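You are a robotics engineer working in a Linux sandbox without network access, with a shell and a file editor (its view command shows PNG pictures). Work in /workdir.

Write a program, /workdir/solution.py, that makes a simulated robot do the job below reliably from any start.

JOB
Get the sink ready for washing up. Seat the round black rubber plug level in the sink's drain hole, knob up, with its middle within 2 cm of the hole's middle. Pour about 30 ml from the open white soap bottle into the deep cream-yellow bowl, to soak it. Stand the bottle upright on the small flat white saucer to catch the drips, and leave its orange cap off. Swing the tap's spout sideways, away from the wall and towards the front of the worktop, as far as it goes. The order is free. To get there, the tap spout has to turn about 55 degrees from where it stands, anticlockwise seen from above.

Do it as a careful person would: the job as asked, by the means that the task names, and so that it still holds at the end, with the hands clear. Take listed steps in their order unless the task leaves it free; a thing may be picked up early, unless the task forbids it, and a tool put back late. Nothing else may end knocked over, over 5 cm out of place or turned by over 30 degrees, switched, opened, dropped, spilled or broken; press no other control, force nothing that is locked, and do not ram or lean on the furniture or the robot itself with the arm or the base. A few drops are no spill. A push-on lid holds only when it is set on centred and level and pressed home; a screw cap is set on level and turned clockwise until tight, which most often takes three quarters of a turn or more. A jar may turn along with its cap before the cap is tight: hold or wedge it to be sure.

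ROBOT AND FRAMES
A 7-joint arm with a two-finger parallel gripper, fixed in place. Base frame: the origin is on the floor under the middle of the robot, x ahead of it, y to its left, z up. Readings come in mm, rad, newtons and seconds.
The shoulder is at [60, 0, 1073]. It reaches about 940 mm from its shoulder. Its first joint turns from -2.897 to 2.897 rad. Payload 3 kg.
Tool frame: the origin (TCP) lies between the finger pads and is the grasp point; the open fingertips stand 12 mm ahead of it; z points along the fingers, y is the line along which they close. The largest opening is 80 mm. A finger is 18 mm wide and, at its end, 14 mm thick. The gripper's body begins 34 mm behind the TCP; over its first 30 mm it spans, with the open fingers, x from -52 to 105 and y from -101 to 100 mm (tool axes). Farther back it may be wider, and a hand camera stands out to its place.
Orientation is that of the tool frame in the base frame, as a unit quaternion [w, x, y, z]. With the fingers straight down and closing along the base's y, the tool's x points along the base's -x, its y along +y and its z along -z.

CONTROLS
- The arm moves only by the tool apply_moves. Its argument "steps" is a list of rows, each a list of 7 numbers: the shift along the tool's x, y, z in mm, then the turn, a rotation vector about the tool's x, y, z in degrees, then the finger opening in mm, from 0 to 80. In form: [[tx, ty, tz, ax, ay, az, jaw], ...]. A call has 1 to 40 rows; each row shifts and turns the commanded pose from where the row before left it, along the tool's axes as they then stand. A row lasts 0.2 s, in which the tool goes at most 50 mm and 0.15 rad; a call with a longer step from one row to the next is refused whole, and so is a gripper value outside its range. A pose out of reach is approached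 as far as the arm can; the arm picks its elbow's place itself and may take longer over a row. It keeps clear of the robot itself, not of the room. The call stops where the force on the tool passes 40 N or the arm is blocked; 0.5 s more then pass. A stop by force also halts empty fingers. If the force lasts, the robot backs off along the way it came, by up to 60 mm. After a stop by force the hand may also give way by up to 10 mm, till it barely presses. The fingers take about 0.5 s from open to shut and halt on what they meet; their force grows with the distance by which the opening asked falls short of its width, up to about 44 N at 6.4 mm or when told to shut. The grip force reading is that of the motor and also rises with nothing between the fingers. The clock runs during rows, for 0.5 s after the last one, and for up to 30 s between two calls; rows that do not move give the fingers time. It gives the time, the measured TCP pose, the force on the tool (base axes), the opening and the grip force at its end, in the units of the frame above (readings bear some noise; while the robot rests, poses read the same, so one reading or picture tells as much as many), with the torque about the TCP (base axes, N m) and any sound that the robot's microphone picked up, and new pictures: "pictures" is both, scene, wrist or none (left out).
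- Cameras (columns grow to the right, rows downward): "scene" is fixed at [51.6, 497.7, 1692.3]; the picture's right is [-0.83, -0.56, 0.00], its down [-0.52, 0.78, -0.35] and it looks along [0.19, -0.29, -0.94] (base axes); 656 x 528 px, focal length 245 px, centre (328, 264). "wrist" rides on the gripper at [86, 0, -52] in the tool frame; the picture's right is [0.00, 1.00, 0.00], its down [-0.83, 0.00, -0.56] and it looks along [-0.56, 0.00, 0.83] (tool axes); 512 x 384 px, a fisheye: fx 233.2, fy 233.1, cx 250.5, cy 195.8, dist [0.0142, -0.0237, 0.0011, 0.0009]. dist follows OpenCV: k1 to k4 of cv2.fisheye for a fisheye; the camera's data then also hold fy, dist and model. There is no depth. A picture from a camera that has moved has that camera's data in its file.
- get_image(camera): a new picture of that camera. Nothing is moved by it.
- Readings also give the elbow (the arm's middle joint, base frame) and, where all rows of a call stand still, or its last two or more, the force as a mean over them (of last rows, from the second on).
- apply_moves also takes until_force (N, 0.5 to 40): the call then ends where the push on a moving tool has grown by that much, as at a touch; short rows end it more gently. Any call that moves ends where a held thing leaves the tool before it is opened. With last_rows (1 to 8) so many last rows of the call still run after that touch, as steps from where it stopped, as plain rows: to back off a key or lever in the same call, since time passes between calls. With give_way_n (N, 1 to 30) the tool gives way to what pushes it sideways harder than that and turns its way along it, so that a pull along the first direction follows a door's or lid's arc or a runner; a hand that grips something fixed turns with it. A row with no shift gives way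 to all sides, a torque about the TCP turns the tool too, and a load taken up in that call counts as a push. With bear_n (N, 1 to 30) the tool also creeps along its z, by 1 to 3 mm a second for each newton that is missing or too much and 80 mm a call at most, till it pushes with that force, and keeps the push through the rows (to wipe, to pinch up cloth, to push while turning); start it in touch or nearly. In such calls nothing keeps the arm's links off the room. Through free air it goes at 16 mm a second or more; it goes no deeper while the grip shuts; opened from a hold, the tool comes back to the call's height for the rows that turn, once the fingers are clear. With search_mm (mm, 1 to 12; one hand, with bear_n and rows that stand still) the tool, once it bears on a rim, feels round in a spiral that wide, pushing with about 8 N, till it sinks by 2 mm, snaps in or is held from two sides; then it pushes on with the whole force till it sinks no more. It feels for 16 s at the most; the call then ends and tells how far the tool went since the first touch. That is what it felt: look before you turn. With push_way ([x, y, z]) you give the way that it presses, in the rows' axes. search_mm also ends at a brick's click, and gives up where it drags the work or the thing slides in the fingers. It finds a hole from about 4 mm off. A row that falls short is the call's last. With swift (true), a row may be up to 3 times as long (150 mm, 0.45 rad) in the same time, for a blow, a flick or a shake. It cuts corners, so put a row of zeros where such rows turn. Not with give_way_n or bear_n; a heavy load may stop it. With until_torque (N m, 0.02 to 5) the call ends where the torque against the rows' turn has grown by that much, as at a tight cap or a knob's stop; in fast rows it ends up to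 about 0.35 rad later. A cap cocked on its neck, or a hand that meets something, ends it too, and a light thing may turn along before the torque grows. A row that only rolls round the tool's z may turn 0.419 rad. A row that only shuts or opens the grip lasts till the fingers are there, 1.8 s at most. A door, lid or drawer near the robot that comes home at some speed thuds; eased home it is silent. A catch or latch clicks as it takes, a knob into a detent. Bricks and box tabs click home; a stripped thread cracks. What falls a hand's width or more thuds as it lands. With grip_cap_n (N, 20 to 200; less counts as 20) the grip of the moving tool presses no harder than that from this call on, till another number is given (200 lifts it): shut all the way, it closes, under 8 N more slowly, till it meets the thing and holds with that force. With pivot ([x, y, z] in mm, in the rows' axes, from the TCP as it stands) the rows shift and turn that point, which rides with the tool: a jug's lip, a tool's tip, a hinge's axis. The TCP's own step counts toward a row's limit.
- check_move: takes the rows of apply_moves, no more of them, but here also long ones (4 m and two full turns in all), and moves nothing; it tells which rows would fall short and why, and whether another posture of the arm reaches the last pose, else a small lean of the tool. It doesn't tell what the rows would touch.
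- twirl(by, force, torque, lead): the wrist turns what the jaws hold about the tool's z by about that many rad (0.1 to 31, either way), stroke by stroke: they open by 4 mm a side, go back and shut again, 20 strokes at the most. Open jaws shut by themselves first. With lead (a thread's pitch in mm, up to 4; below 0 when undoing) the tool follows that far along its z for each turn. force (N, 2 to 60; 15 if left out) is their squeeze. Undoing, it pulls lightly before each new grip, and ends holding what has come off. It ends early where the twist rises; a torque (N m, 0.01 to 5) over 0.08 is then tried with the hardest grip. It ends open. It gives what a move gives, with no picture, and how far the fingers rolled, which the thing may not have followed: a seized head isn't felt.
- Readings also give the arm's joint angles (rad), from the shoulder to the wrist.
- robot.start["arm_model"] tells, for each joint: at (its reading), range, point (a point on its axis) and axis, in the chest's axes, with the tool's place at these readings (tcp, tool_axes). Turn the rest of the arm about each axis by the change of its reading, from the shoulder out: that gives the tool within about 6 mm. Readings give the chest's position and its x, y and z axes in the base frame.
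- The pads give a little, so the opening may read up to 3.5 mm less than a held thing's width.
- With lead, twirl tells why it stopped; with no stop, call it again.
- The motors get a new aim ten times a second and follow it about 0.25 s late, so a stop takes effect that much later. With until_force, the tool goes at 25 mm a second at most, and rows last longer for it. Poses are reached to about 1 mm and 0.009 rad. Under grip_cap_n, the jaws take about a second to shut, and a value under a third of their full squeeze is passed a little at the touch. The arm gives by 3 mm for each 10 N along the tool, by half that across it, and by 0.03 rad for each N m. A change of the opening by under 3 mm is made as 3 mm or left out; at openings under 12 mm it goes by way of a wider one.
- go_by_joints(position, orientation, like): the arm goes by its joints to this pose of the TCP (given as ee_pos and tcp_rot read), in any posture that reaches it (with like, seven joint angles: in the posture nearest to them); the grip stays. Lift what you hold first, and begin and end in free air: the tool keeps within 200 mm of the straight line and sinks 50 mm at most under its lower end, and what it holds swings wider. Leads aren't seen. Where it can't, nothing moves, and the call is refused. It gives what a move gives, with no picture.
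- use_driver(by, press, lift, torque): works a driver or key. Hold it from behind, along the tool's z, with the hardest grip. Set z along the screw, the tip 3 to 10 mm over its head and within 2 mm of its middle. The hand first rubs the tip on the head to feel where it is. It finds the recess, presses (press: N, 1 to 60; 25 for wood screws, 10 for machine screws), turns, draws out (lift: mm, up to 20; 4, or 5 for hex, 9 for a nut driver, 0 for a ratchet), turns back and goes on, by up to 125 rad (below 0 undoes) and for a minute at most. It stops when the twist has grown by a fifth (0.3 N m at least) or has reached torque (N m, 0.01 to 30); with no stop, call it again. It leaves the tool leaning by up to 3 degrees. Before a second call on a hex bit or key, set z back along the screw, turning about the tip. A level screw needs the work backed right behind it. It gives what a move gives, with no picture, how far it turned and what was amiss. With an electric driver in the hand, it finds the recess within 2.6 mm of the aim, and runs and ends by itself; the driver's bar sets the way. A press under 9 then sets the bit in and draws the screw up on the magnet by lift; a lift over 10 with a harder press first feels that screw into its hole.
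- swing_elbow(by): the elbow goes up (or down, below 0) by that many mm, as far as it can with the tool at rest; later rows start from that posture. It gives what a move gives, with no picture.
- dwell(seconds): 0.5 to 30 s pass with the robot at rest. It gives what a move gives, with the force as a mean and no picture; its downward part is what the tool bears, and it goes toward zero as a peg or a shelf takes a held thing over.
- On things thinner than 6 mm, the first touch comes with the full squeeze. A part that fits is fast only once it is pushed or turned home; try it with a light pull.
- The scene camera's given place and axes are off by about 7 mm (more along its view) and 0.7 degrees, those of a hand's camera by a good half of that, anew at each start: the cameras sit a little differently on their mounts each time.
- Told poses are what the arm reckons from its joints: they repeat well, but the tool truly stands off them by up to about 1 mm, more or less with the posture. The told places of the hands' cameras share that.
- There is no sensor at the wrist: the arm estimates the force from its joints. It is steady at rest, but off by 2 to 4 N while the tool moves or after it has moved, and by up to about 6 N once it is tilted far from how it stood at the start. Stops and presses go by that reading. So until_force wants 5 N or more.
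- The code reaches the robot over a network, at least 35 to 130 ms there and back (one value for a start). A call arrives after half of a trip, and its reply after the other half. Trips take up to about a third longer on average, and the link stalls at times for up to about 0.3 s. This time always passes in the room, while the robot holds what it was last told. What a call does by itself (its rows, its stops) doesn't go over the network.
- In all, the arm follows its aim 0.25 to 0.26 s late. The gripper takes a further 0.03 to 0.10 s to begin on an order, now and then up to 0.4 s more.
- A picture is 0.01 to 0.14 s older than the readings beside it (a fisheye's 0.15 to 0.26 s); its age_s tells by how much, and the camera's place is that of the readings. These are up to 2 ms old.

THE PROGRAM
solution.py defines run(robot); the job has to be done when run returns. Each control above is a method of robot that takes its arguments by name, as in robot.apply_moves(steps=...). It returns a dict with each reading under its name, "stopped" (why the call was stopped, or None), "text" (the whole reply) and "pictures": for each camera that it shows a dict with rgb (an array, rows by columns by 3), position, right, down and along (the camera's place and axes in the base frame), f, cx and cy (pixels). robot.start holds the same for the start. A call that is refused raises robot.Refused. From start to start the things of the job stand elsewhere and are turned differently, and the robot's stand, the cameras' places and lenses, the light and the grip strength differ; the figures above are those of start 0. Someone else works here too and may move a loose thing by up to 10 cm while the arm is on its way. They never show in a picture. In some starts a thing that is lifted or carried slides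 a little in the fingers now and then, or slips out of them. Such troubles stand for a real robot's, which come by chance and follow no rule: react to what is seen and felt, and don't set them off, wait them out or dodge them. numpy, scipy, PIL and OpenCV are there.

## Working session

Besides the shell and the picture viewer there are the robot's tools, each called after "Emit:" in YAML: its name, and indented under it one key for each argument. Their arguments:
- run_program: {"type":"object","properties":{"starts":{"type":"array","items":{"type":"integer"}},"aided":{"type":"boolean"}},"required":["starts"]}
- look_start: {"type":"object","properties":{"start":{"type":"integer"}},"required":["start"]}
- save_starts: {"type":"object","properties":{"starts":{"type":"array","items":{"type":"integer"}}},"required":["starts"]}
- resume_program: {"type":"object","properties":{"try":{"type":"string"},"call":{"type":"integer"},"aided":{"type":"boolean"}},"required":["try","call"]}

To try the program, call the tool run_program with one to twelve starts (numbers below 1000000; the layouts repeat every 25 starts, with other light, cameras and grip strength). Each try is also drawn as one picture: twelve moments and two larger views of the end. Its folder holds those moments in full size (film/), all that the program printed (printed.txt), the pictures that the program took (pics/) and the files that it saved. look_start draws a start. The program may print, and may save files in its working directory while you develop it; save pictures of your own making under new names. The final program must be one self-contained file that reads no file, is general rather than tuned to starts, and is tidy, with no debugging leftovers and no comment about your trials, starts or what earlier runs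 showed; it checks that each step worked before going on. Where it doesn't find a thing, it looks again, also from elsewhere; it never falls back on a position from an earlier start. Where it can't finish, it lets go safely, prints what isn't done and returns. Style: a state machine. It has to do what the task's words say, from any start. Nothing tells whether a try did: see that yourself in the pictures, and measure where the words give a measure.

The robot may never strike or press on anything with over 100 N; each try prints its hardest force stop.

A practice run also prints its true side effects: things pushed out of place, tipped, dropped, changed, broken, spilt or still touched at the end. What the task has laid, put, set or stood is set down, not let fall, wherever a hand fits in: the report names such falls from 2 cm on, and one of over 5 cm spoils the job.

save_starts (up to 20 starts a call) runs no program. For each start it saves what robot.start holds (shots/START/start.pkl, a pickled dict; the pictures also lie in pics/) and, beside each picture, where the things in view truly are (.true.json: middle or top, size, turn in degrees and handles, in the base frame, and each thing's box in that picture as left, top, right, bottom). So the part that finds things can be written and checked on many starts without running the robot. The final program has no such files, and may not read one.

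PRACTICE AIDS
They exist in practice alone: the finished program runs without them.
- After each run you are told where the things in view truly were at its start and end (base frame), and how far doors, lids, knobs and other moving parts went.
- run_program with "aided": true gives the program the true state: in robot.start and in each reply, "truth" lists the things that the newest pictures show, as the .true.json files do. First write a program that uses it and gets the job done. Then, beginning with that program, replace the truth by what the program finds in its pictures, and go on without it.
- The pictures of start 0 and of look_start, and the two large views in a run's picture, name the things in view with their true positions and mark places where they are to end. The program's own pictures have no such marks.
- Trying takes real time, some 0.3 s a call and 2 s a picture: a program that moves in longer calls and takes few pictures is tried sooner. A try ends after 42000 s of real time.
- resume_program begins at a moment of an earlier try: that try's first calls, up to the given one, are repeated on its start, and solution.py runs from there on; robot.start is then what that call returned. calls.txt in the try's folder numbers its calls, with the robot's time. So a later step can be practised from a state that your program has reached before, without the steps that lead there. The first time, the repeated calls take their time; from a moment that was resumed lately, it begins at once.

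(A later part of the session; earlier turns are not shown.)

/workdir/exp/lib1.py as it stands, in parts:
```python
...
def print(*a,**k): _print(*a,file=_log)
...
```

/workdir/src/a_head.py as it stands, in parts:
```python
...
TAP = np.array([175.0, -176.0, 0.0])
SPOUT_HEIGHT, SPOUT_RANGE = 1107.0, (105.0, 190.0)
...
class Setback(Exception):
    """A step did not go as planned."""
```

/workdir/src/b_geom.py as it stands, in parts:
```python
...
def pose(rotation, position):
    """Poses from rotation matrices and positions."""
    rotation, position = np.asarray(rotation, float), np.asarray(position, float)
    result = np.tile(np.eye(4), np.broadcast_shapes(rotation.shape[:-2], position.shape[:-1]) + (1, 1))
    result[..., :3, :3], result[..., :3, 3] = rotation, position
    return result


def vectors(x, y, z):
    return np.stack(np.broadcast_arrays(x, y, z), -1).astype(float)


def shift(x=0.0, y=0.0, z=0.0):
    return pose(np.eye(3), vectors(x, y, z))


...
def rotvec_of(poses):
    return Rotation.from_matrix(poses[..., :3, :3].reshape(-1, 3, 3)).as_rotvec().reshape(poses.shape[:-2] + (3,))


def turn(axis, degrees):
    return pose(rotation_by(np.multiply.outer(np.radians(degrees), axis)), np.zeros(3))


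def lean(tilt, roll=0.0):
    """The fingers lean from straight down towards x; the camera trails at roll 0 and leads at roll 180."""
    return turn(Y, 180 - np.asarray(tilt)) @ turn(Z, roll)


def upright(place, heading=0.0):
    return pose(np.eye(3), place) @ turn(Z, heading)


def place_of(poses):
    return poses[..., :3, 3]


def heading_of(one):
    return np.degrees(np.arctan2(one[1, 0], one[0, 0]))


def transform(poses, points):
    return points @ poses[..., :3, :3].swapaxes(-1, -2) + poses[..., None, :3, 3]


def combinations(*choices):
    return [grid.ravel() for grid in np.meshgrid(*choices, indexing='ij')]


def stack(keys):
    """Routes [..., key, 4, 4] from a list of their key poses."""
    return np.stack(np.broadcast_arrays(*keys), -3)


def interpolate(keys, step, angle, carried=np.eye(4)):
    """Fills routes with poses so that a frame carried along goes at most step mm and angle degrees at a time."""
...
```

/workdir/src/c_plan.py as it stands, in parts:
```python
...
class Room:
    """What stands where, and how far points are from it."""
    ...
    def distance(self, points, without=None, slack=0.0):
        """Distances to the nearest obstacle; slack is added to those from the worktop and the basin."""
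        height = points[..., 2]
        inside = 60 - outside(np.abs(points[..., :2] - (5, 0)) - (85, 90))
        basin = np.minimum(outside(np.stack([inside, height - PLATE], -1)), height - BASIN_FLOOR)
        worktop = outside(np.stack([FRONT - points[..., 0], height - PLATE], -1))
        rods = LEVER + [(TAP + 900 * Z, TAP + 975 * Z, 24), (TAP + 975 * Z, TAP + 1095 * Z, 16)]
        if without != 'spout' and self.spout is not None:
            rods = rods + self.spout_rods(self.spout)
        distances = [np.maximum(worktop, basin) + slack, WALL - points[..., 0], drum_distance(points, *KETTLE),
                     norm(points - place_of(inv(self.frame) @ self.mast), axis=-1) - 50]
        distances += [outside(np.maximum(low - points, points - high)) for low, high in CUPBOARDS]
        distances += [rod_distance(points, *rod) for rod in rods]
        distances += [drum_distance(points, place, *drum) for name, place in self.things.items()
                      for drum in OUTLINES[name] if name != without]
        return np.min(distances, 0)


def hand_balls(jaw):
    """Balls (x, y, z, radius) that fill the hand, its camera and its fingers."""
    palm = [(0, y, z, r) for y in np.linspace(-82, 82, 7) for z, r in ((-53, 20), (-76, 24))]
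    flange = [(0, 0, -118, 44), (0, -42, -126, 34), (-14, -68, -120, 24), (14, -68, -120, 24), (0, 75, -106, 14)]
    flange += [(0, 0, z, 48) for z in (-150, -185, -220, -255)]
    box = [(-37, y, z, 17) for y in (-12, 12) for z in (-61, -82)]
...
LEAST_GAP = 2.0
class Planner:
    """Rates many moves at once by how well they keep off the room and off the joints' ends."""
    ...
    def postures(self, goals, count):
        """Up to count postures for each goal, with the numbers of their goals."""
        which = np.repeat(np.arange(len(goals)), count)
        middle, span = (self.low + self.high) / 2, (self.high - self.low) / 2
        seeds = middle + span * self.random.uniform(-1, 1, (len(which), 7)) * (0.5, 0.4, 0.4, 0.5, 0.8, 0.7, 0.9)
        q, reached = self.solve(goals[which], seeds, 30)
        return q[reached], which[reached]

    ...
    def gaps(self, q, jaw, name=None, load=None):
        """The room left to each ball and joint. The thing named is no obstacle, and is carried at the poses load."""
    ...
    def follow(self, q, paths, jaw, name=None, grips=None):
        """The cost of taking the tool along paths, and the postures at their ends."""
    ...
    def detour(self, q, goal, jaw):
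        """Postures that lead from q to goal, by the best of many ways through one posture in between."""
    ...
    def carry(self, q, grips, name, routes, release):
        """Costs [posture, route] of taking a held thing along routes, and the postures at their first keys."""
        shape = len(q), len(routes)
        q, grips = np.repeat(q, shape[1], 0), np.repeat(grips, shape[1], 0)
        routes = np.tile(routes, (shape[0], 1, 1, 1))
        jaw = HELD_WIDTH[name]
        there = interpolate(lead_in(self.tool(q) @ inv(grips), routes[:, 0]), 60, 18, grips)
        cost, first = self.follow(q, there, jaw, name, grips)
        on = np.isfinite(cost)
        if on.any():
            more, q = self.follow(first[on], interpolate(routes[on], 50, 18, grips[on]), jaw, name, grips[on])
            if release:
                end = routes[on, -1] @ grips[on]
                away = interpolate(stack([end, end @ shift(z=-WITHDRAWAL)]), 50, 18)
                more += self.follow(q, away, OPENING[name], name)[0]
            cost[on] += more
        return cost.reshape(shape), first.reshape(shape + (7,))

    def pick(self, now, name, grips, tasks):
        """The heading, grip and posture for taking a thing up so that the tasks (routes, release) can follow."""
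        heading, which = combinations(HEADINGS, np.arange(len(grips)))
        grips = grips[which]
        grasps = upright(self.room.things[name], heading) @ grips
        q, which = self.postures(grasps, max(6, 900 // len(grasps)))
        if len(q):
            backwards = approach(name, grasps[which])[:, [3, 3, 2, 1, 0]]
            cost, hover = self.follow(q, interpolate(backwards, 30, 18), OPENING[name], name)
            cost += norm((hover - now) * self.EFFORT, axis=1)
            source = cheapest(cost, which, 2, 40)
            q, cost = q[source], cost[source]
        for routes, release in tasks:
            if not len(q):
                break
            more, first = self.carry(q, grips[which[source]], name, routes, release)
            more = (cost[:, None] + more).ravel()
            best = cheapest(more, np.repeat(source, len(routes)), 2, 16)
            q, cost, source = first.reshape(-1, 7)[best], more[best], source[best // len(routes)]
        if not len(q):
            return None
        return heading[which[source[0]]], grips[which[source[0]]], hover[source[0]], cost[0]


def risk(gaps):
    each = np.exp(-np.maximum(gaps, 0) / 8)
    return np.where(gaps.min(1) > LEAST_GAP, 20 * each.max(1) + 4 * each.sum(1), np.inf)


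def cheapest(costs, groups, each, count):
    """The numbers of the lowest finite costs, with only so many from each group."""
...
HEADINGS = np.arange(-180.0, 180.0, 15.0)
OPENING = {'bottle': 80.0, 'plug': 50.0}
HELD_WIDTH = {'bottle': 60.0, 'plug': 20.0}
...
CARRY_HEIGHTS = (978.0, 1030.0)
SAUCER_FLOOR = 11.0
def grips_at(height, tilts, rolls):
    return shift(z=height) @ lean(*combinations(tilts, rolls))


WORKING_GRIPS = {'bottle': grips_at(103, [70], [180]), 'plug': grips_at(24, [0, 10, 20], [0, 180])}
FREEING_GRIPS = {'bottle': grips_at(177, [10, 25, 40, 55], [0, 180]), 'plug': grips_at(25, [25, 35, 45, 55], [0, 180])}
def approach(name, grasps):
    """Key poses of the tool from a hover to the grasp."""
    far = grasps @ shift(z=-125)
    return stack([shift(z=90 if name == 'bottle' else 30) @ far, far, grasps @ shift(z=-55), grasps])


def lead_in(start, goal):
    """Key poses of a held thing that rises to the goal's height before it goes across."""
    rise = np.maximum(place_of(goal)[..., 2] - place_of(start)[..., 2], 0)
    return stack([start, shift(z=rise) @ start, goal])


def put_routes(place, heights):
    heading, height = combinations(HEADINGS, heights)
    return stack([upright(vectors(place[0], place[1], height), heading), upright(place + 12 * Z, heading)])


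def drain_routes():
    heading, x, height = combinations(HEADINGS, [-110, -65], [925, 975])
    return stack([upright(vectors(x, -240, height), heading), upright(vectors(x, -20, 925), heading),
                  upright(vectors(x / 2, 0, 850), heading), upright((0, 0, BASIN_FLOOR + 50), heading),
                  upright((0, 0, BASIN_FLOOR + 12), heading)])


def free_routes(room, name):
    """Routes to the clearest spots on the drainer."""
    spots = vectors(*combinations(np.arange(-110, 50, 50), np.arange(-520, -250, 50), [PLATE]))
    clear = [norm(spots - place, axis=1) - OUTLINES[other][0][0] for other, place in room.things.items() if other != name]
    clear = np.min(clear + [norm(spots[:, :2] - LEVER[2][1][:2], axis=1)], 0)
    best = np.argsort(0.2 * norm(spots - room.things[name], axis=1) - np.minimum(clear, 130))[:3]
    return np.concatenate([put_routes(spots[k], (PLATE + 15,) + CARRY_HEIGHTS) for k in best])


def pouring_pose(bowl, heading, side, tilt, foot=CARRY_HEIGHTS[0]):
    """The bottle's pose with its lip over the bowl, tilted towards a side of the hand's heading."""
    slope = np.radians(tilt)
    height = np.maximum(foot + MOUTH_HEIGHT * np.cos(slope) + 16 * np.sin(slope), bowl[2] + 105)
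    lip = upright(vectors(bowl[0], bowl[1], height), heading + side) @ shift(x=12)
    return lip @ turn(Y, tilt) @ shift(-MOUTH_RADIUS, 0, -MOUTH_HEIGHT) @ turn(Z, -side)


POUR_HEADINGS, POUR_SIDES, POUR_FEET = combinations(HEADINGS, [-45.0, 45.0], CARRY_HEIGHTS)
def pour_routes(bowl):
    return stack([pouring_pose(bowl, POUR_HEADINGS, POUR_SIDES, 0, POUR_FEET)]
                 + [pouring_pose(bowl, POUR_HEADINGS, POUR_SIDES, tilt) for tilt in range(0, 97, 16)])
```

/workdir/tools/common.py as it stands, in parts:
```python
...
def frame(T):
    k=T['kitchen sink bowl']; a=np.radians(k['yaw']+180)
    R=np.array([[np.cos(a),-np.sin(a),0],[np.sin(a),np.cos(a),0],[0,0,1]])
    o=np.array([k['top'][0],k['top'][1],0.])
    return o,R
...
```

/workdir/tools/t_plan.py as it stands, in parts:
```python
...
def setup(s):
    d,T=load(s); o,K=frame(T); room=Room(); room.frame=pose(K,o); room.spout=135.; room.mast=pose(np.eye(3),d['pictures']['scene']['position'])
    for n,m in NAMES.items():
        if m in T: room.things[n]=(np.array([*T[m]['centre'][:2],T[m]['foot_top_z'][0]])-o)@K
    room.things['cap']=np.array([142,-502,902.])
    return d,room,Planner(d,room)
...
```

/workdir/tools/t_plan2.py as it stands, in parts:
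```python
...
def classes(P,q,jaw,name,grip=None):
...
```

View /workdir/view/a.png

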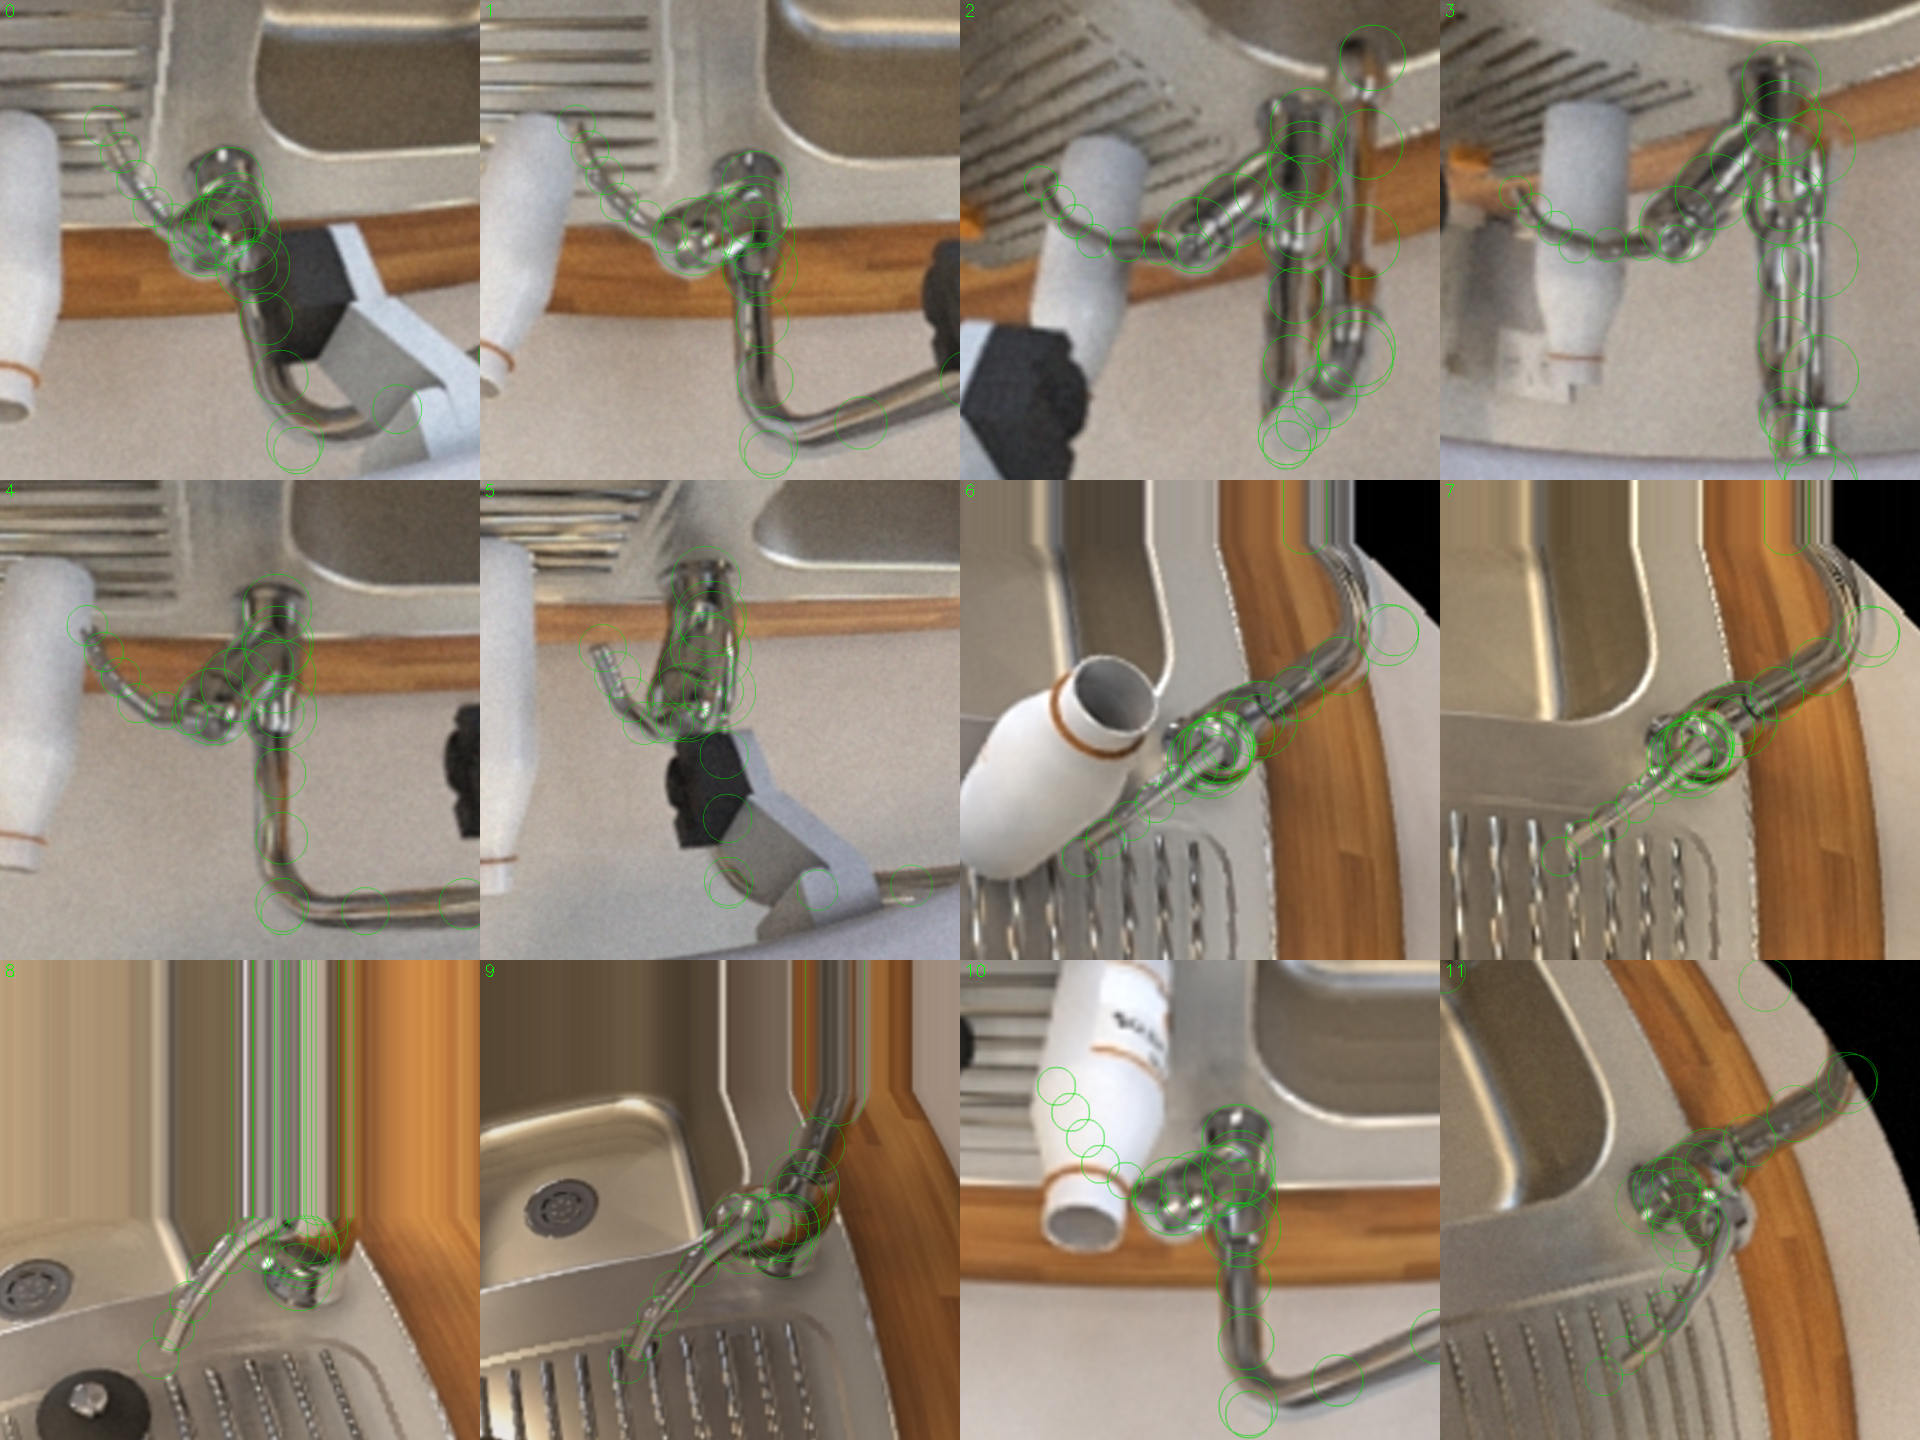

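```bash
cd /workdir; cat > /tmp/d.py <<'E'
import sys; sys.path.insert(0,'tools'); sys.argv=sys.argv[:1]
exec(open('tools/t_plan2.py').read())
d,room,P=setup(8); q=np.array(d['joint angles']); th=room.things; th['bottle']=th['saucer']; name='plug'
res=[]
for tilt in (15,25,30,35,40,45,50,55):
  for roll in(0,180):
    for h in range(-90,40,5):
        G=grips_at(25,[tilt],[roll])[0]; g=upright(th[name],h)@G
        hb=hand_balls(40); c=transform(g,hb[:,:3]); gp=room.distance(c,name)-hb[:,3]
        res.append((gp.min(),tilt,roll,h,hb[gp.argmin()]))
res.sort(key=lambda r:-r[0])
for r in res[:16]:
    g=upright(th[name],r[3])@grips_at(25,[r[1]],[r[2]])[0]; qq,_=P.postures(g[None],40)
    c,_=P.follow(qq,np.tile(interpolate(approach(name,g)[[3,3,2,1,0]],30,18),(len(qq),1,1,1)),40,name)
    print('%.1f'%r[0],*r[1:],len(qq),'%.1f'%c.min(),classes(P,qq[c.argmin()][None],40,name))
E
python3 /tmp/d.py
```

```text
12.1 55 180 -50 [ 91.   0. -69.  21.] 28 inf {'lever': 12, 'room': 12, 'jl': 23}
12.1 55 180 -45 [ 91.   0. -69.  21.] 31 inf {'lever': 12, 'bowl': 24, 'room': 12}
12.1 55 180 -40 [ 91.   0. -69.  21.] 27 17.6 {'lever': 12, 'bowl': 19, 'room': 12}
12.1 55 180 -35 [ 91.   0. -69.  21.] 37 11.1 {'lever': 12, 'bowl': 13, 'room': 12}
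8.9 55 180 -55 [  0. -82. -53.  20.] 21 inf {'lever': 8, 'spout': 23, 'room': 8}
8.6 50 180 -30 [ 91.   0. -69.  21.] 34 14.3 {'lever': 8, 'bowl': 10, 'room': 10}
8.5 50 180 -35 [ 91.   0. -69.  21.] 27 13.6 {'lever': 8, 'bowl': 14, 'room': 14}
8.5 50 180 -40 [ 91.   0. -69.  21.] 32 16.8 {'lever': 8, 'bowl': 19, 'room': 18}
8.4 50 180 -45 [ 91.   0. -69.  21.] 30 inf {'lever': 8, 'bowl': 23, 'room': 18}
8.4 50 180 -50 [ 91.   0. -69.  21.] 30 inf {'lever': 8, 'room': 13}
8.0 55 180 -30 [  0.  82. -76.  24.] 34 15.0 {'lever': 12, 'bowl': 8, 'room': 8}
7.1 35 180 -40 [ 91.   0. -69.  21.] 23 23.9 {'lever': 7, 'bowl': 20, 'room': 11}
7.0 35 180 -45 [ 91.   0. -69.  21.] 28 inf {'lever': 7, 'bowl': 23, 'room': 10, 'jl': 14}
7.0 35 180 -35 [ 91.   0. -69.  21.] 24 21.2 {'lever': 7, 'bowl': 18, 'room': 8}
6.7 45 180 -25 [ 91.   0. -69.  21.] 26 19.0 {'lever': 6, 'bowl': 10, 'room': 9}
6.6 50 180 -25 [  0.  82. -76.  24.] 32 18.0 {'lever': 8, 'bowl': 6, 'room': 6}
```

```bash
cd /workdir; python3 - <<'E'
s=open('src/c_plan.py').read()
old=s[s.index("def free_routes("):s.index("def pouring_pose")]
new='''def free_routes(room, name):
    """Routes to near spots on the drainer where the working grip has room."""
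    spots = vectors(*combinations(np.arange(-130, 61, 24), np.arange(-540, -225, 24), [PLATE]))
    beside = room.distance(spots + 8 * Z, name, np.inf) - OUTLINES[name][0][0]
    grasps = upright(spots[:, None, None], HEADINGS[::2, None]) @ WORKING_GRIPS[name]
    worth = np.minimum(room.hand_gap(grasps, name).max((1, 2)), 35) + np.minimum(beside, 30)
    worth -= 0.1 * norm(spots - room.things[name], axis=1)
    cells = [tuple(cell) for cell in spots // 72]
    best = cheapest(np.where(beside > 12, -worth, np.inf), cells, 1, 4)
    return np.concatenate([put_routes(spots[k], (PLATE + 13,) + CARRY_HEIGHTS) for k in best])


'''
s=s.replace(old,new)
s=s.replace('''        return np.min(distances, 0)

''','''        return np.min(distances, 0)

    def hand_gap(self, tools, name):
        """The room that the hand alone has, apart from the worktop and the thing named."""
        balls = hand_balls(OPENING[name])
        return (self.distance(transform(tools, balls[:, :3]), name, np.inf) - balls[:, 3]).min(-1)

''')
s=s.replace('''        heading, which = combinations(HEADINGS, np.arange(len(grips)))
        grips = grips[which]
        grasps = upright(self.room.things[name], heading) @ grips
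        q, which = self.postures(grasps, max(6, 900 // len(grasps)))
''','''        heading, which = combinations(np.arange(-180, 180, 7.5), np.arange(len(grips)))
        grips = grips[which]
        grasps = upright(self.room.things[name], heading) @ grips
        free = np.flatnonzero(self.room.hand_gap(grasps, name) > LEAST_GAP)
        q, which = self.postures(grasps[free], 1200 // (len(free) + 30))
        which = free[which]
''')
s=s.replace("source = cheapest(cost, which, 2, 40)","source = cheapest(cost, which, 1, 30)")
s=s.replace("OPENING = {'bottle': 80.0, 'plug': 50.0}","OPENING = {'bottle': 80.0, 'plug': 44.0}")
open('src/c_plan.py','w').write(s)
E
export OMP_NUM_THREADS=1; time (python3 tools/t_plan2.py $(seq 0 12) > /tmp/a.txt 2>&1 &  python3 tools/t_plan2.py $(seq 13 24) > /tmp/b.txt 2>&1; wait); cat /tmp/a.txt /tmp/b.txt | sed "s/[':.]//g; s/  */ /g; s/bowl 24,* *//g; s/saucer 1[56]//" 
```

```text
0 bottle [ 22 -442] h90 tilt70 roll180 c7 {} -> h120 [-110 -421 1030] {} -> h29 [ -54 -759 978] {}
0 plug [ 24 -253] h-45 tilt9 roll180 c22 {lever 18, room 19} -> h0 [-110 -240 925] {lever 18, spout 22, room 16, jl 20}
1 bottle [ 144 -319] h82 tilt70 roll180 c6 {} -> h120 [-114 -476 1030] {} -> h45 [-166 -740 978] {}
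1 plug [-122 -280] h-127 tilt9 roll180 c11 {} -> h15 [-110 -240 975] {spout 22, room 18, jl 22}
2 bottle [ 136 -359] h60 tilt70 roll180 c6 {} -> h120 [-119 -415 1030] {jl 24} -> h45 [-141 -772 978] {}
2 plug [ 44 -252] h-37 tilt20 roll180 c36 {lever 11, room 15} -> h-119 [-110 -240 925] {lever 15, spout 3, room 3}
3 bottle [ 55 -482] h-67 tilt70 roll180 c7 {} -> h-105 [ -89 -490 1030] {} -> h-89 [-122 -915 978] {}
3 plug [ -79 -297] h-37 tilt9 roll0 c7 {} -> h-45 [ -65 -240 975] {room 21}
4 bottle [ 153 -260] h97 tilt70 roll180 c41 {lever 2} -> h105 [ -82 -507 1030] {lever 4, } -> h29 [ 8 -804 978] {}
4 plug [ 21 -339] h15 tilt9 roll0 c12 {} -> h-45 [ -65 -240 975] {room 18, jl 23}
5 bottle [ 134 -433] h75 tilt70 roll180 c7 {} -> h120 [ -48 -495 1030] {jl 23} -> h45 [ -84 -831 978] {}
5 plug [ -40 -267] h-37 tilt9 roll0 c7 {} -> h-45 [ -65 -240 975] {room 22, jl 20}
6 bottle [ 141 -325] h90 tilt70 roll180 c6 {} -> h105 [ 9 -490 1030] {} -> h15 [ -11 -910 978] {}
6 plug [ 18 -330] h45 tilt9 roll0 c12 {lever 19, bowl 19, room 24} -> h-45 [ -65 -240 975] {room 22, jl 23}
7 bottle [ 115 -409] h0 tilt70 roll180 c7 {} -> h29 [ -67 -505 1030] {} -> h-15 [ -45 -728 978] {}
7 plug [-163 -247] h82 tilt9 roll0 c8 {} -> h-45 [ -65 -240 925] {room 20}
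8 bottle [ 72 -385] h60 tilt70 roll180 c7 {} -> h89 [ -67 -366 1030] {} -> h29 [-103 -662 978] {}
8 plug [ 78 -238] None
8 FREE h-37 tilt54 roll180 c27 {lever 12, spout 12, bowl 16, room 12} -> h-75 [ -82 -228 915] {lever 15, bowl 14, room 14}
8 plug [ -82 -228] h-90 tilt9 roll0 c8 {jl 20} -> h-45 [ -65 -240 975] {room 21, jl 22}
9 bottle [ -74 -247] h75 tilt70 roll180 c6 {} -> h29 [ 2 -497 1030] {} -> h-29 [-155 -853 978] {}
9 plug [-143 -360] h97 tilt9 roll0 c7 {} -> h-45 [ -65 -240 975] {room 22}
10 bottle [ 154 -396] h75 tilt70 roll180 c6 {} -> h120 [ -41 -474 1030] {} -> h59 [-134 -753 978] {}
10 plug [ -95 -279] h-112 tilt9 roll180 c11 {} -> h0 [-110 -240 925] {spout 22, room 17}
11 bottle [ 48 -447] h52 tilt70 roll180 c6 {} -> h105 [-135 -401 1030] {} -> h0 [-146 -898 978] {}
11 plug [-163 -254] h-52 tilt9 roll0 c7 {} -> h-45 [ -65 -240 975] {room 22, jl 24}
12 bottle [ 189 -302] h75 tilt70 roll180 c6 {} -> h105 [ -92 -449 1030] {} -> h0 [ -62 -907 978] {}
12 plug [ 22 -237] h-60 tilt20 roll180 c27 {lever 16, spout 18, room 17} -> h-59 [ -65 -240 925] {lever 15, spout 15, room 15}
13 bottle [ 37 -245] h-30 tilt70 roll180 c28 {} -> h-75 [ -61 -419 978] {lever 2} -> h-105 [-156 -659 978] {}
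13 plug [ 92 -368] h60 tilt9 roll0 c12 {bowl 19} -> h-45 [ -65 -240 975] {lever 19, room 22}
14 bottle [ 57 -424] h67 tilt70 roll180 c6 {} -> h90 [-117 -459 1030] {} -> h15 [ -98 -761 978] {}
14 plug [-142 -305] h-90 tilt9 roll0 c8 {jl 20} -> h-45 [ -65 -240 925] {room 21, jl 20}
15 bottle [ 4 -368] h75 tilt70 roll180 c7 {} -> h75 [-150 -497 1030] {} -> h15 [-196 -721 978] {}
15 plug [ -18 -254] h30 tilt9 roll0 c8 {} -> h-45 [ -65 -240 975] {room 21}
16 bottle [ 118 -438] h37 tilt70 roll180 c7 {} -> h59 [-109 -490 1030] {} -> h15 [-145 -687 978] {}
16 plug [ -18 -225] h-30 tilt9 roll0 c8 {} -> h-45 [ -65 -240 975] {room 20}
17 bottle [ 74 -355] h90 tilt70 roll180 c6 {} -> h120 [ -65 -480 1030] {jl 23} -> h45 [ -71 -858 978] {}
17 plug [ -51 -311] h-45 tilt9 roll0 c8 {} -> h-45 [ -65 -240 925] {room 22}
18 bottle [ 48 -543] h60 tilt70 roll180 c6 {} -> h120 [-109 -450 1030] {} -> h15 [ -85 -895 978] {}
18 plug [ -74 -239] h-142 tilt9 roll180 c11 {} -> h0 [-110 -240 925] {spout 22, room 16, jl 20}
19 bottle [ 51 -535] h82 tilt70 roll180 c6 {} -> h135 [-103 -508 1030] {} -> h45 [ -17 -830 978] {}
19 plug [ 72 -427] h-30 tilt9 roll0 c7 {} -> h-45 [ -65 -240 975] {room 22, jl 19}
20 bottle [ 180 -255] None
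20 FREE h60 tilt54 roll0 c5 {} -> h89 [ -10 -324 1030] {lever 17}
20 bottle [ -10 -324] h-22 tilt70 roll180 c7 {} -> h-45 [ 4 -470 1030] {} -> h-75 [ -25 -745 978] {}
20 plug [ -35 -226] h-37 tilt9 roll0 c7 {} -> h-45 [ -65 -240 975] {room 22, jl 23}
21 bottle [ 117 -393] h67 tilt70 roll180 c6 {} -> h105 [-129 -516 1030] {} -> h29 [ -80 -842 978] {}
21 plug [-124 -340] h-75 tilt9 roll0 c7 {jl 21} -> h-45 [ -65 -240 975] {room 22, jl 20}
22 bottle [ 175 -339] h67 tilt70 roll180 c6 {} -> h105 [-128 -528 1030] {} -> h15 [ -46 -862 978] {}
22 plug [ 78 -335] h105 tilt9 roll0 c16 {lever 16, room 16} -> h-45 [ -65 -240 925] {lever 13, room 13, jl 17}
23 bottle [ 175 -392] h45 tilt70 roll180 c6 {} -> h90 [ -79 -477 1030] {} -> h29 [ -27 -665 978] {}
23 plug [ -72 -300] h-60 tilt9 roll0 c7 {} -> h-45 [ -65 -240 925] {room 22, jl 17}
24 bottle [ 146 -366] h82 tilt70 roll180 c7 {} -> h105 [ 12 -488 1030] {} -> h29 [-156 -878 978] {}
24 plug [ -83 -343] h-60 tilt9 roll0 c7 {} -> h-45 [ -65 -240 975] {room 22, jl 21}
real	1m58.504s
user	3m39.624s
sys	0m5.159s
```

```bash
cd /workdir; cat > src/e_arm.py <<'E'
# ---------------------------------------------------------------------------------------------- the arm

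class Arm:
    """Drives the robot in the sink's frame and keeps its last reading."""

    def __init__(self, robot, room):
        self.robot, self.room, self.reading = robot, room, robot.start
        self.planner = Planner(robot.start, room)
        self.jaw = 80.0

    @property
    def tool(self):
        return inv(self.room.frame) @ tool_in(self.reading)

    @property
    def joints(self):
        return np.array(self.reading['joint angles'])

    @property
    def width(self):
        return self.reading['grip_width']

    def run(self, path, **options):
        """Takes the tool through the poses of a path, one a row, and tells why it stopped, if it did."""
        steps = inv(np.concatenate([[self.tool], path[:-1]])) @ path
        rows = np.column_stack([place_of(steps), np.degrees(rotvec_of(steps)), np.full(len(path), self.jaw)])
        for first in range(0, len(rows), 40):
            self.reading = self.robot.apply_moves(steps=rows[first:first + 40].tolist(), **options)
            if self.reading['stopped']:
                return self.reading['stopped']
        return None

    def go(self, keys, step=40, angle=7, grip=np.eye(4), **options):
        """Takes the tool, or with a grip the thing that it holds, through key poses."""
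        path = interpolate(stack([self.tool @ inv(grip), *keys]), step, angle, grip)
        stopped = self.run(path, **options)
        miss = inv(path[-1]) @ self.tool
        if stopped or norm(place_of(miss)) > 8 or norm(rotvec_of(miss)) > 0.06:
            raise Setback(stopped or 'the arm fell short')

    def feel(self, keys, force, step=2):
        """Creeps through key poses until the push has grown by force, and tells whether it has."""
        return bool(self.run(interpolate(stack([self.tool, *keys]), step, 7), until_force=force))

    def wait(self, rows=1, **options):
        self.reading = self.robot.apply_moves(steps=[[0, 0, 0, 0, 0, 0, self.jaw]] * rows, **options)

    def grip(self, jaw):
        if jaw != self.jaw:
            self.jaw = float(jaw)
            self.wait(2)

    def travel(self, posture):
        """Takes the empty hand to a posture."""
        stops = self.planner.detour(self.joints, posture, self.jaw)
        for q, goal in zip(stops, self.room.frame @ self.planner.tool(stops)):
            x, y, z, w = Rotation.from_matrix(goal[:3, :3]).as_quat().tolist()
            self.reading = self.robot.go_by_joints(position=place_of(goal).tolist(), orientation=[w, x, y, z],
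                                                   like=q.tolist())
            if self.reading['stopped']:
                raise Setback(self.reading['stopped'])

    def reach(self, goals):
        """Takes the empty hand to the handiest of some poses."""
        q, _ = self.planner.postures(goals, 150 // len(goals))
        cost = risk(self.planner.gaps(q, self.jaw) / 2) + norm((q - self.joints) * Planner.EFFORT, axis=1)
        if not np.isfinite(cost).any():
            raise Setback('a view is out of reach')
        self.travel(q[cost.argmin()])


def tool_in(reading):
    """The tool's pose in the base frame."""
    return pose(Rotation.from_quat(np.roll(reading['tcp_rot'], -1)).as_matrix(), reading['ee_pos'])


E
cat > exp/d1.py <<'E'
import pickle, traceback
NAMES={'bottle':'dish soap bottle','bowl':'yellow cereal bowl','saucer':'saucer','plug':'sink plug','cap':'lid'}
np.set_printoptions(precision=1,suppress=True,linewidth=220)
LOG=open('log.txt','w',buffering=1)
def log(*a): print(*a,file=LOG)
class Spy:
    def __init__(s,robot):
        s.robot=robot; s.start=robot.start; s.Refused=robot.Refused; s.T={}; s.pics=[]; s.tag='start'; s.extra={}; s.frame=None; s.n=0; s.calls=0; s.note(robot.start,'start')
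    def note(s,r,what):
        for x in r.get('truth') or []: s.T[x['name']]=x
        if s.frame is None:
            k=s.T['kitchen sink bowl']; s.frame=upright([*k['top'][:2],0],k['yaw']+180)
        if 'ee_pos' in r: s.last=r
        r0=s.last; t=inv(s.frame)@tool_in(r0)
        log(s.calls,s.tag,what,'t',r0['time'],'p',place_of(t),'z',t[:3,2]*100,'F',s.frame[:3,:3].T@r0['force'],'w',r0['grip_width'],r0['gripper_force'],'q',np.degrees(r0['joint angles']).round(),'STOP '+r['stopped'] if r.get('stopped') else '')
        for c,p in (r.get('pictures') or {}).items():
            d={k:v for k,v in p.items() if k!='rgb'}; d.update(cam=c,n=s.n,tag=s.tag,tool=tool_in(r0),q=r0['joint angles'],width=r0['grip_width'],time=r0['time'],T=dict(s.T),seen=[x['name'] for x in r.get('truth') or []],**s.extra); s.pics.append(d)
        if r.get('pictures'): s.n+=1
    def __getattr__(s,name):
        def call(**kw):
            r=getattr(s.robot,name)(**kw); s.calls+=1; s.note(r,name[:5]+str(len(kw.get('steps',[])))); return r
        return call
    def place(s,name):
        x=s.T[NAMES[name]]; return transform(inv(s.frame),np.array([[*x['centre'][:2],x['foot_top_z'][0]]]))[0]
SURVEY=[shift(-170,-150,1230)@lean([0,0,8],[0,0,0]), shift(-170,-650,1200)@lean([0,0,8],[0,0,0]),
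        stack([upright((-30,-400,1230),90)@lean(25,180),upright((-30,-330,1230),-90)@lean(25,180),upright((-50,-400,1230),60)@lean(25,180)])]
def run(robot):
    spy=Spy(robot)
    try: job(spy)
    except Exception: log(traceback.format_exc()); print(traceback.format_exc()[-400:])
    pickle.dump(dict(pics=spy.pics,frame=spy.frame,start={k:v for k,v in robot.start.items() if k!='pictures'}),open('meta.pkl','wb'))
def job(spy):
    room=Room(); room.frame=spy.frame; room.spout=135.; room.mast=pose(np.eye(3),spy.start['pictures']['scene']['position'])
    arm=Arm(spy,room); P=arm.planner; th=room.things; th['cap']=np.array([142,-502,902.])
    def update():
        for n in NAMES:
            if NAMES[n] in spy.T and n!=spy.extra.get('held'): th[n]=spy.place(n)
    def look(tag,c='wrist'):
        spy.tag=tag; arm.wait(1,pictures=c); update()
    update()
    for k,v in enumerate(SURVEY): arm.reach(v); look('survey%d'%k,'both' if k==1 else 'wrist')
    def take(name,grips,tasks,plan=None):
        for attempt in range(4):
            plan=plan or P.pick(arm.joints,name,grips,tasks())
            h,G,q,c=plan; plan=None; log('PLAN',name,h,c,G[:3,2]); was=th[name].copy()
            arm.grip(OPENING[name]); arm.travel(q)
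            for k in range(4):
                keys=approach(name,upright(th[name],h)@G)
                if k: arm.go([keys[k]],step=30 if k<3 else 15)
                look('%s near%d'%(name,k))
                if norm(th[name]-was)>12:
                    log('MOVED',name,was,th[name]); print('moved',name,k); arm.go(list(approach(name,upright(was,h)@G)[:k][::-1]) or [arm.tool]); break
            else: break
        arm.grip(0); spy.extra=dict(held=name,grip=G); look(name+' closed')
        arm.go([shift(z=14)@arm.tool],step=7); look(name+' lifted')
        return G
    def choose(name,G,routes,rel):
        cost,_=P.carry(arm.joints[None],G[None],name,routes,rel); k=cost[0].argmin(); log('ROUTE',k,cost[0,k],heading_of(routes[k,0]))
        if not np.isfinite(cost[0,k]): raise Setback('no route')
        return k
    def put(name,G,routes,look_at=()):
        r=routes[choose(name,G,routes,True)]
        lead=list(lead_in(arm.tool@inv(G),r[0])[1:])
        if look_at:
            way=place_of(lead[0])-place_of(r[0]); d=norm(way)
            arm.go([lead[0],shift(*(way*min(1,190/d)))@r[0]],30,6,G); look(name+' vantage','both'); lead=lead[1:]
        arm.go(lead,30,6,G); look(name+' above','both' if look_at else 'wrist')
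        for k in range(1,len(r)): arm.go([r[k]],25,6,G); look(name+' key%d'%k)
        t=arm.feel([shift(z=-26)@arm.tool],7); look(name+' down'); log('TOUCH',t,place_of(arm.tool@inv(G)),spy.T[NAMES[name]]); print(name,'touch',place_of(arm.tool@inv(G)))
        if name=='plug' and place_of(r[-1])[2]<850:
            t=arm.feel([shift(z=-16)@arm.tool],24); look(name+' pressed'); log('PRESS',t,place_of(arm.tool@inv(G)),spy.T[NAMES[name]]); print('press',place_of(arm.tool@inv(G)))
        arm.grip(OPENING[name]); spy.extra={}
        arm.go([arm.tool@shift(z=-55)],20); look(name+' left1'); arm.go([arm.tool@shift(z=-55)],30); look(name+' left2'); log('END',name,th[name],spy.T[NAMES[name]]); print(name,'end',th[name],spy.T[NAMES[name]]['tilt'])
        return r
    for name in ('bottle','plug'):
        tasks=(lambda:[(pour_routes(th['bowl']),False),(put_routes(th['saucer']+SAUCER_FLOOR*Z,CARRY_HEIGHTS[:1]),True)]) if name=='bottle' else (lambda:[(drain_routes(),True)])
        plan=P.pick(arm.joints,name,WORKING_GRIPS[name],tasks())
        if plan is None or plan[3]>20:
            ft=lambda:[(free_routes(room,name),True)]
            free=P.pick(arm.joints,name,FREEING_GRIPS[name],ft())
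            if free and (plan is None or free[3]+8<plan[3]):
                print('free',name); G=take(name,FREEING_GRIPS[name],ft,free); put(name,G,free_routes(room,name)); plan=None
        G=take(name,WORKING_GRIPS[name],tasks,plan)
        if name=='bottle':
            routes=pour_routes(th['bowl']); k=choose(name,G,routes,False); h,side=POUR_HEADINGS[k],POUR_SIDES[k]; spy.extra.update(side=side,heading=h)
            arm.go(list(lead_in(arm.tool@inv(G),routes[k,0])[1:]),30,6,G); look('pour 0'); last=0
            for t in (30,45,58,68,45,0):
                arm.go([pouring_pose(th['bowl'],h,side,a) for a in np.linspace(last,t,5)[1:]],25,5,G); last=t; look('pour %d'%t); log('TILT',t,spy.T[NAMES[name]])
            put(name,G,put_routes(th['saucer']+SAUCER_FLOOR*Z,CARRY_HEIGHTS[:1]),['saucer']); print('saucer',th['saucer'])
            arm.go([shift(z=90)@arm.tool]); look('bottle left3')
        else:
            r=put(name,G,drain_routes()); arm.go(list(r[::-1][2:4]@G)[1:]+[shift(z=60)@r[1]@G]); look('plug left3')
    grips=shift(x=150,z=SPOUT_HEIGHT-3)@turn(Z,180)@lean(*combinations([0,15,30],[0,180]))
    arc=upright(TAP,np.linspace(135,192,7))
    keys=np.concatenate([[shift(z=80)@arc[0]],arc,[shift(z=80)@arc[-1]]])[None]@grips[:,None]
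    q,w=P.postures(keys[:,0],30); cost,_=P.follow(q,interpolate(keys[w],30,15),70,'spout'); cost+=norm((q-arm.joints)*P.EFFORT,axis=1); k=cost.argmin(); G=grips[w[k]]; log('SPOUT',w[k],cost[k])
    arm.grip(70); arm.travel(q[k]); look('spout over'); arm.go([arc[0]@G],20); arm.grip(0); look('spout held'); wd=arm.width; arm.grip(wd+7)
    arm.go(list(upright(TAP,np.linspace(135,184,15)[1:])@G),12); look('spout 184'); log(spy.T['tap spout'])
    for f in (12,22):
        now=heading_of(arm.tool@inv(G)); t=arm.feel(list(upright(TAP,np.linspace(now,200,6)[1:])@G),f); look('spout push'); p=place_of(arm.tool)-TAP
        print('spout',wd,f,t,round(np.degrees(np.arctan2(p[1],p[0]))%360,1),spy.T['tap spout']['now'])
    arm.grip(70); arm.go([shift(z=80)@arm.tool],25); look('spout left')
    for k,v in enumerate(SURVEY[:2]): arm.reach(v); look('final%d'%k)
E
sed -i 's/interpolate(lead_in(self.tool(q) @ inv(grips), routes\[:, 0\]), 60, 18, grips)/interpolate(lead_in(self.tool(q) @ inv(grips), routes[:, 0]), 45, 18, grips)/; s/interpolate(routes\[on\], 50, 18, grips\[on\])/interpolate(routes[on], 35, 18, grips[on])/' src/c_plan.py
cat src/a_head.py src/b_geom.py src/c_plan.py src/e_arm.py exp/d1.py > solution.py; python3 -c "import solution"
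```

```text
(no output)
```

Emit:
run_program:
  starts: [0,8]
  aided: true

```text
start 0: the program ran to its end; ended at 0 s after 1 calls; force stops 0; side effects: none; picture: runs/010_start0/film.png
truly, at the start (base frame, mm): sink plug middle [419.0, 446.0, 915.0], turned -13.0 degrees; kitchen sink bowl top [223.0, 608.0, 749.0], turned -135.0 degrees; dish soap bottle middle [551.0, 311.0, 996.0], turned 132.0 degrees; yellow cereal bowl middle [442.0, 234.0, 932.0], turned -136.0 degrees; saucer middle [722.0, 33.0, 912.0], turned -152.0 degrees; tap spout middle [395.0, 608.0, 1085.0], turned to 20.0 degrees (shut -10.0, open 75.0)
truly, at the end (base frame, mm): sink plug middle [419.0, 446.0, 915.0], turned -13.0 degrees; kitchen sink bowl top [223.0, 608.0, 749.0], turned -135.0 degrees; dish soap bottle middle [551.0, 311.0, 996.0], turned 132.0 degrees; yellow cereal bowl middle [442.0, 234.0, 932.0], turned -136.0 degrees; saucer middle [722.0, 33.0, 912.0], turned -152.0 degrees; tap spout middle [395.0, 608.0, 1085.0], turned to 20.0 degrees (shut -10.0, open 75.0)
truly, parts that move: tap spout turns from -10 (shut) to 75 (open) degrees: 20 at the start, 20 to 20 on the way, 20 at the end
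^^^^^^^^^^^^^^^
  File "solution.py", line 517, in call
    r=getattr(s.robot,name)(**kw); s.calls+=1; s.note(r,name[:5]+str(len(kw.get('steps',[])))); return r
           ~~~~~~~~~~~~^^
Refused: it found no way there; nothing moved

start 8: the program ran to its end; ended at 206 s after 142 calls; force stops 0; side effects: none; picture: runs/010_start8/film.png
truly, at the start (base frame, mm): sink plug middle [660.0, 424.0, 915.0], turned -76.0 degrees; kitchen sink bowl top [436.0, 537.0, 749.0], turned -135.0 degrees; dish soap bottle middle [759.0, 316.0, 996.0], turned -5.0 degrees; yellow cereal bowl middle [645.0, 231.0, 932.0], turned 48.0 degrees; saucer middle [831.0, -4.0, 912.0], turned 131.0 degrees; tap spout middle [607.0, 537.0, 1085.0], turned to 20.0 degrees (shut -10.0, open 75.0)
truly, at the end (base frame, mm): sink plug middle [435.0, 536.0, 777.0], turned -60.0 degrees; kitchen sink bowl top [436.0, 537.0, 749.0], turned -135.0 degrees; dish soap bottle middle [832.0, -5.0, 1002.0], turned -35.0 degrees; yellow cereal bowl middle [645.0, 231.0, 932.0], turned 48.0 degrees; saucer middle [831.0, -4.0, 912.0], turned 131.0 degrees; tap spout middle [640.0, 474.0, 1085.0], turned to 75.0 degrees (shut -10.0, open 75.0); lid middle [891.0, 283.0, 910.0], turned -135.0 degrees
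truly, parts that move: tap spout turns from -10 (shut) to 75 (open) degrees: 20 at the start, 20 to 75 on the way, 75 at the end; kitchen tap lever turns from 0 (shut) to 28 (open) degrees: -0 at the start, -0 to -0 on the way, -0 at the end; kettle lid turns from 0 (shut) to 80 (open) degrees: -0 at the start, -0 to -0 on the way, -0 at the end; kettle switch turns from 0 (shut) to 14 (open) degrees: 0 at the start, 0 to 0 on the way, 0 at the end
bottle touch [-104.1 -662.6  908.8]
bottle end [-103.2 -663.3  908. ] 0
saucer [-103.2 -661.9  900. ]
free plug
moved plug 2
plug touch [ -81.9 -227.2  902.2]
plug end [ -82.  -227.7  902. ] 0
plug touch [ -0.3  -0.9 763.1]
press [ -0.6  -0.8 763.1]
plug end [ -1.4   0.  763. ] 0
spout 22.2 12 True 191.1 75.0
spout 22.2 22 True 191.3 75.0
```

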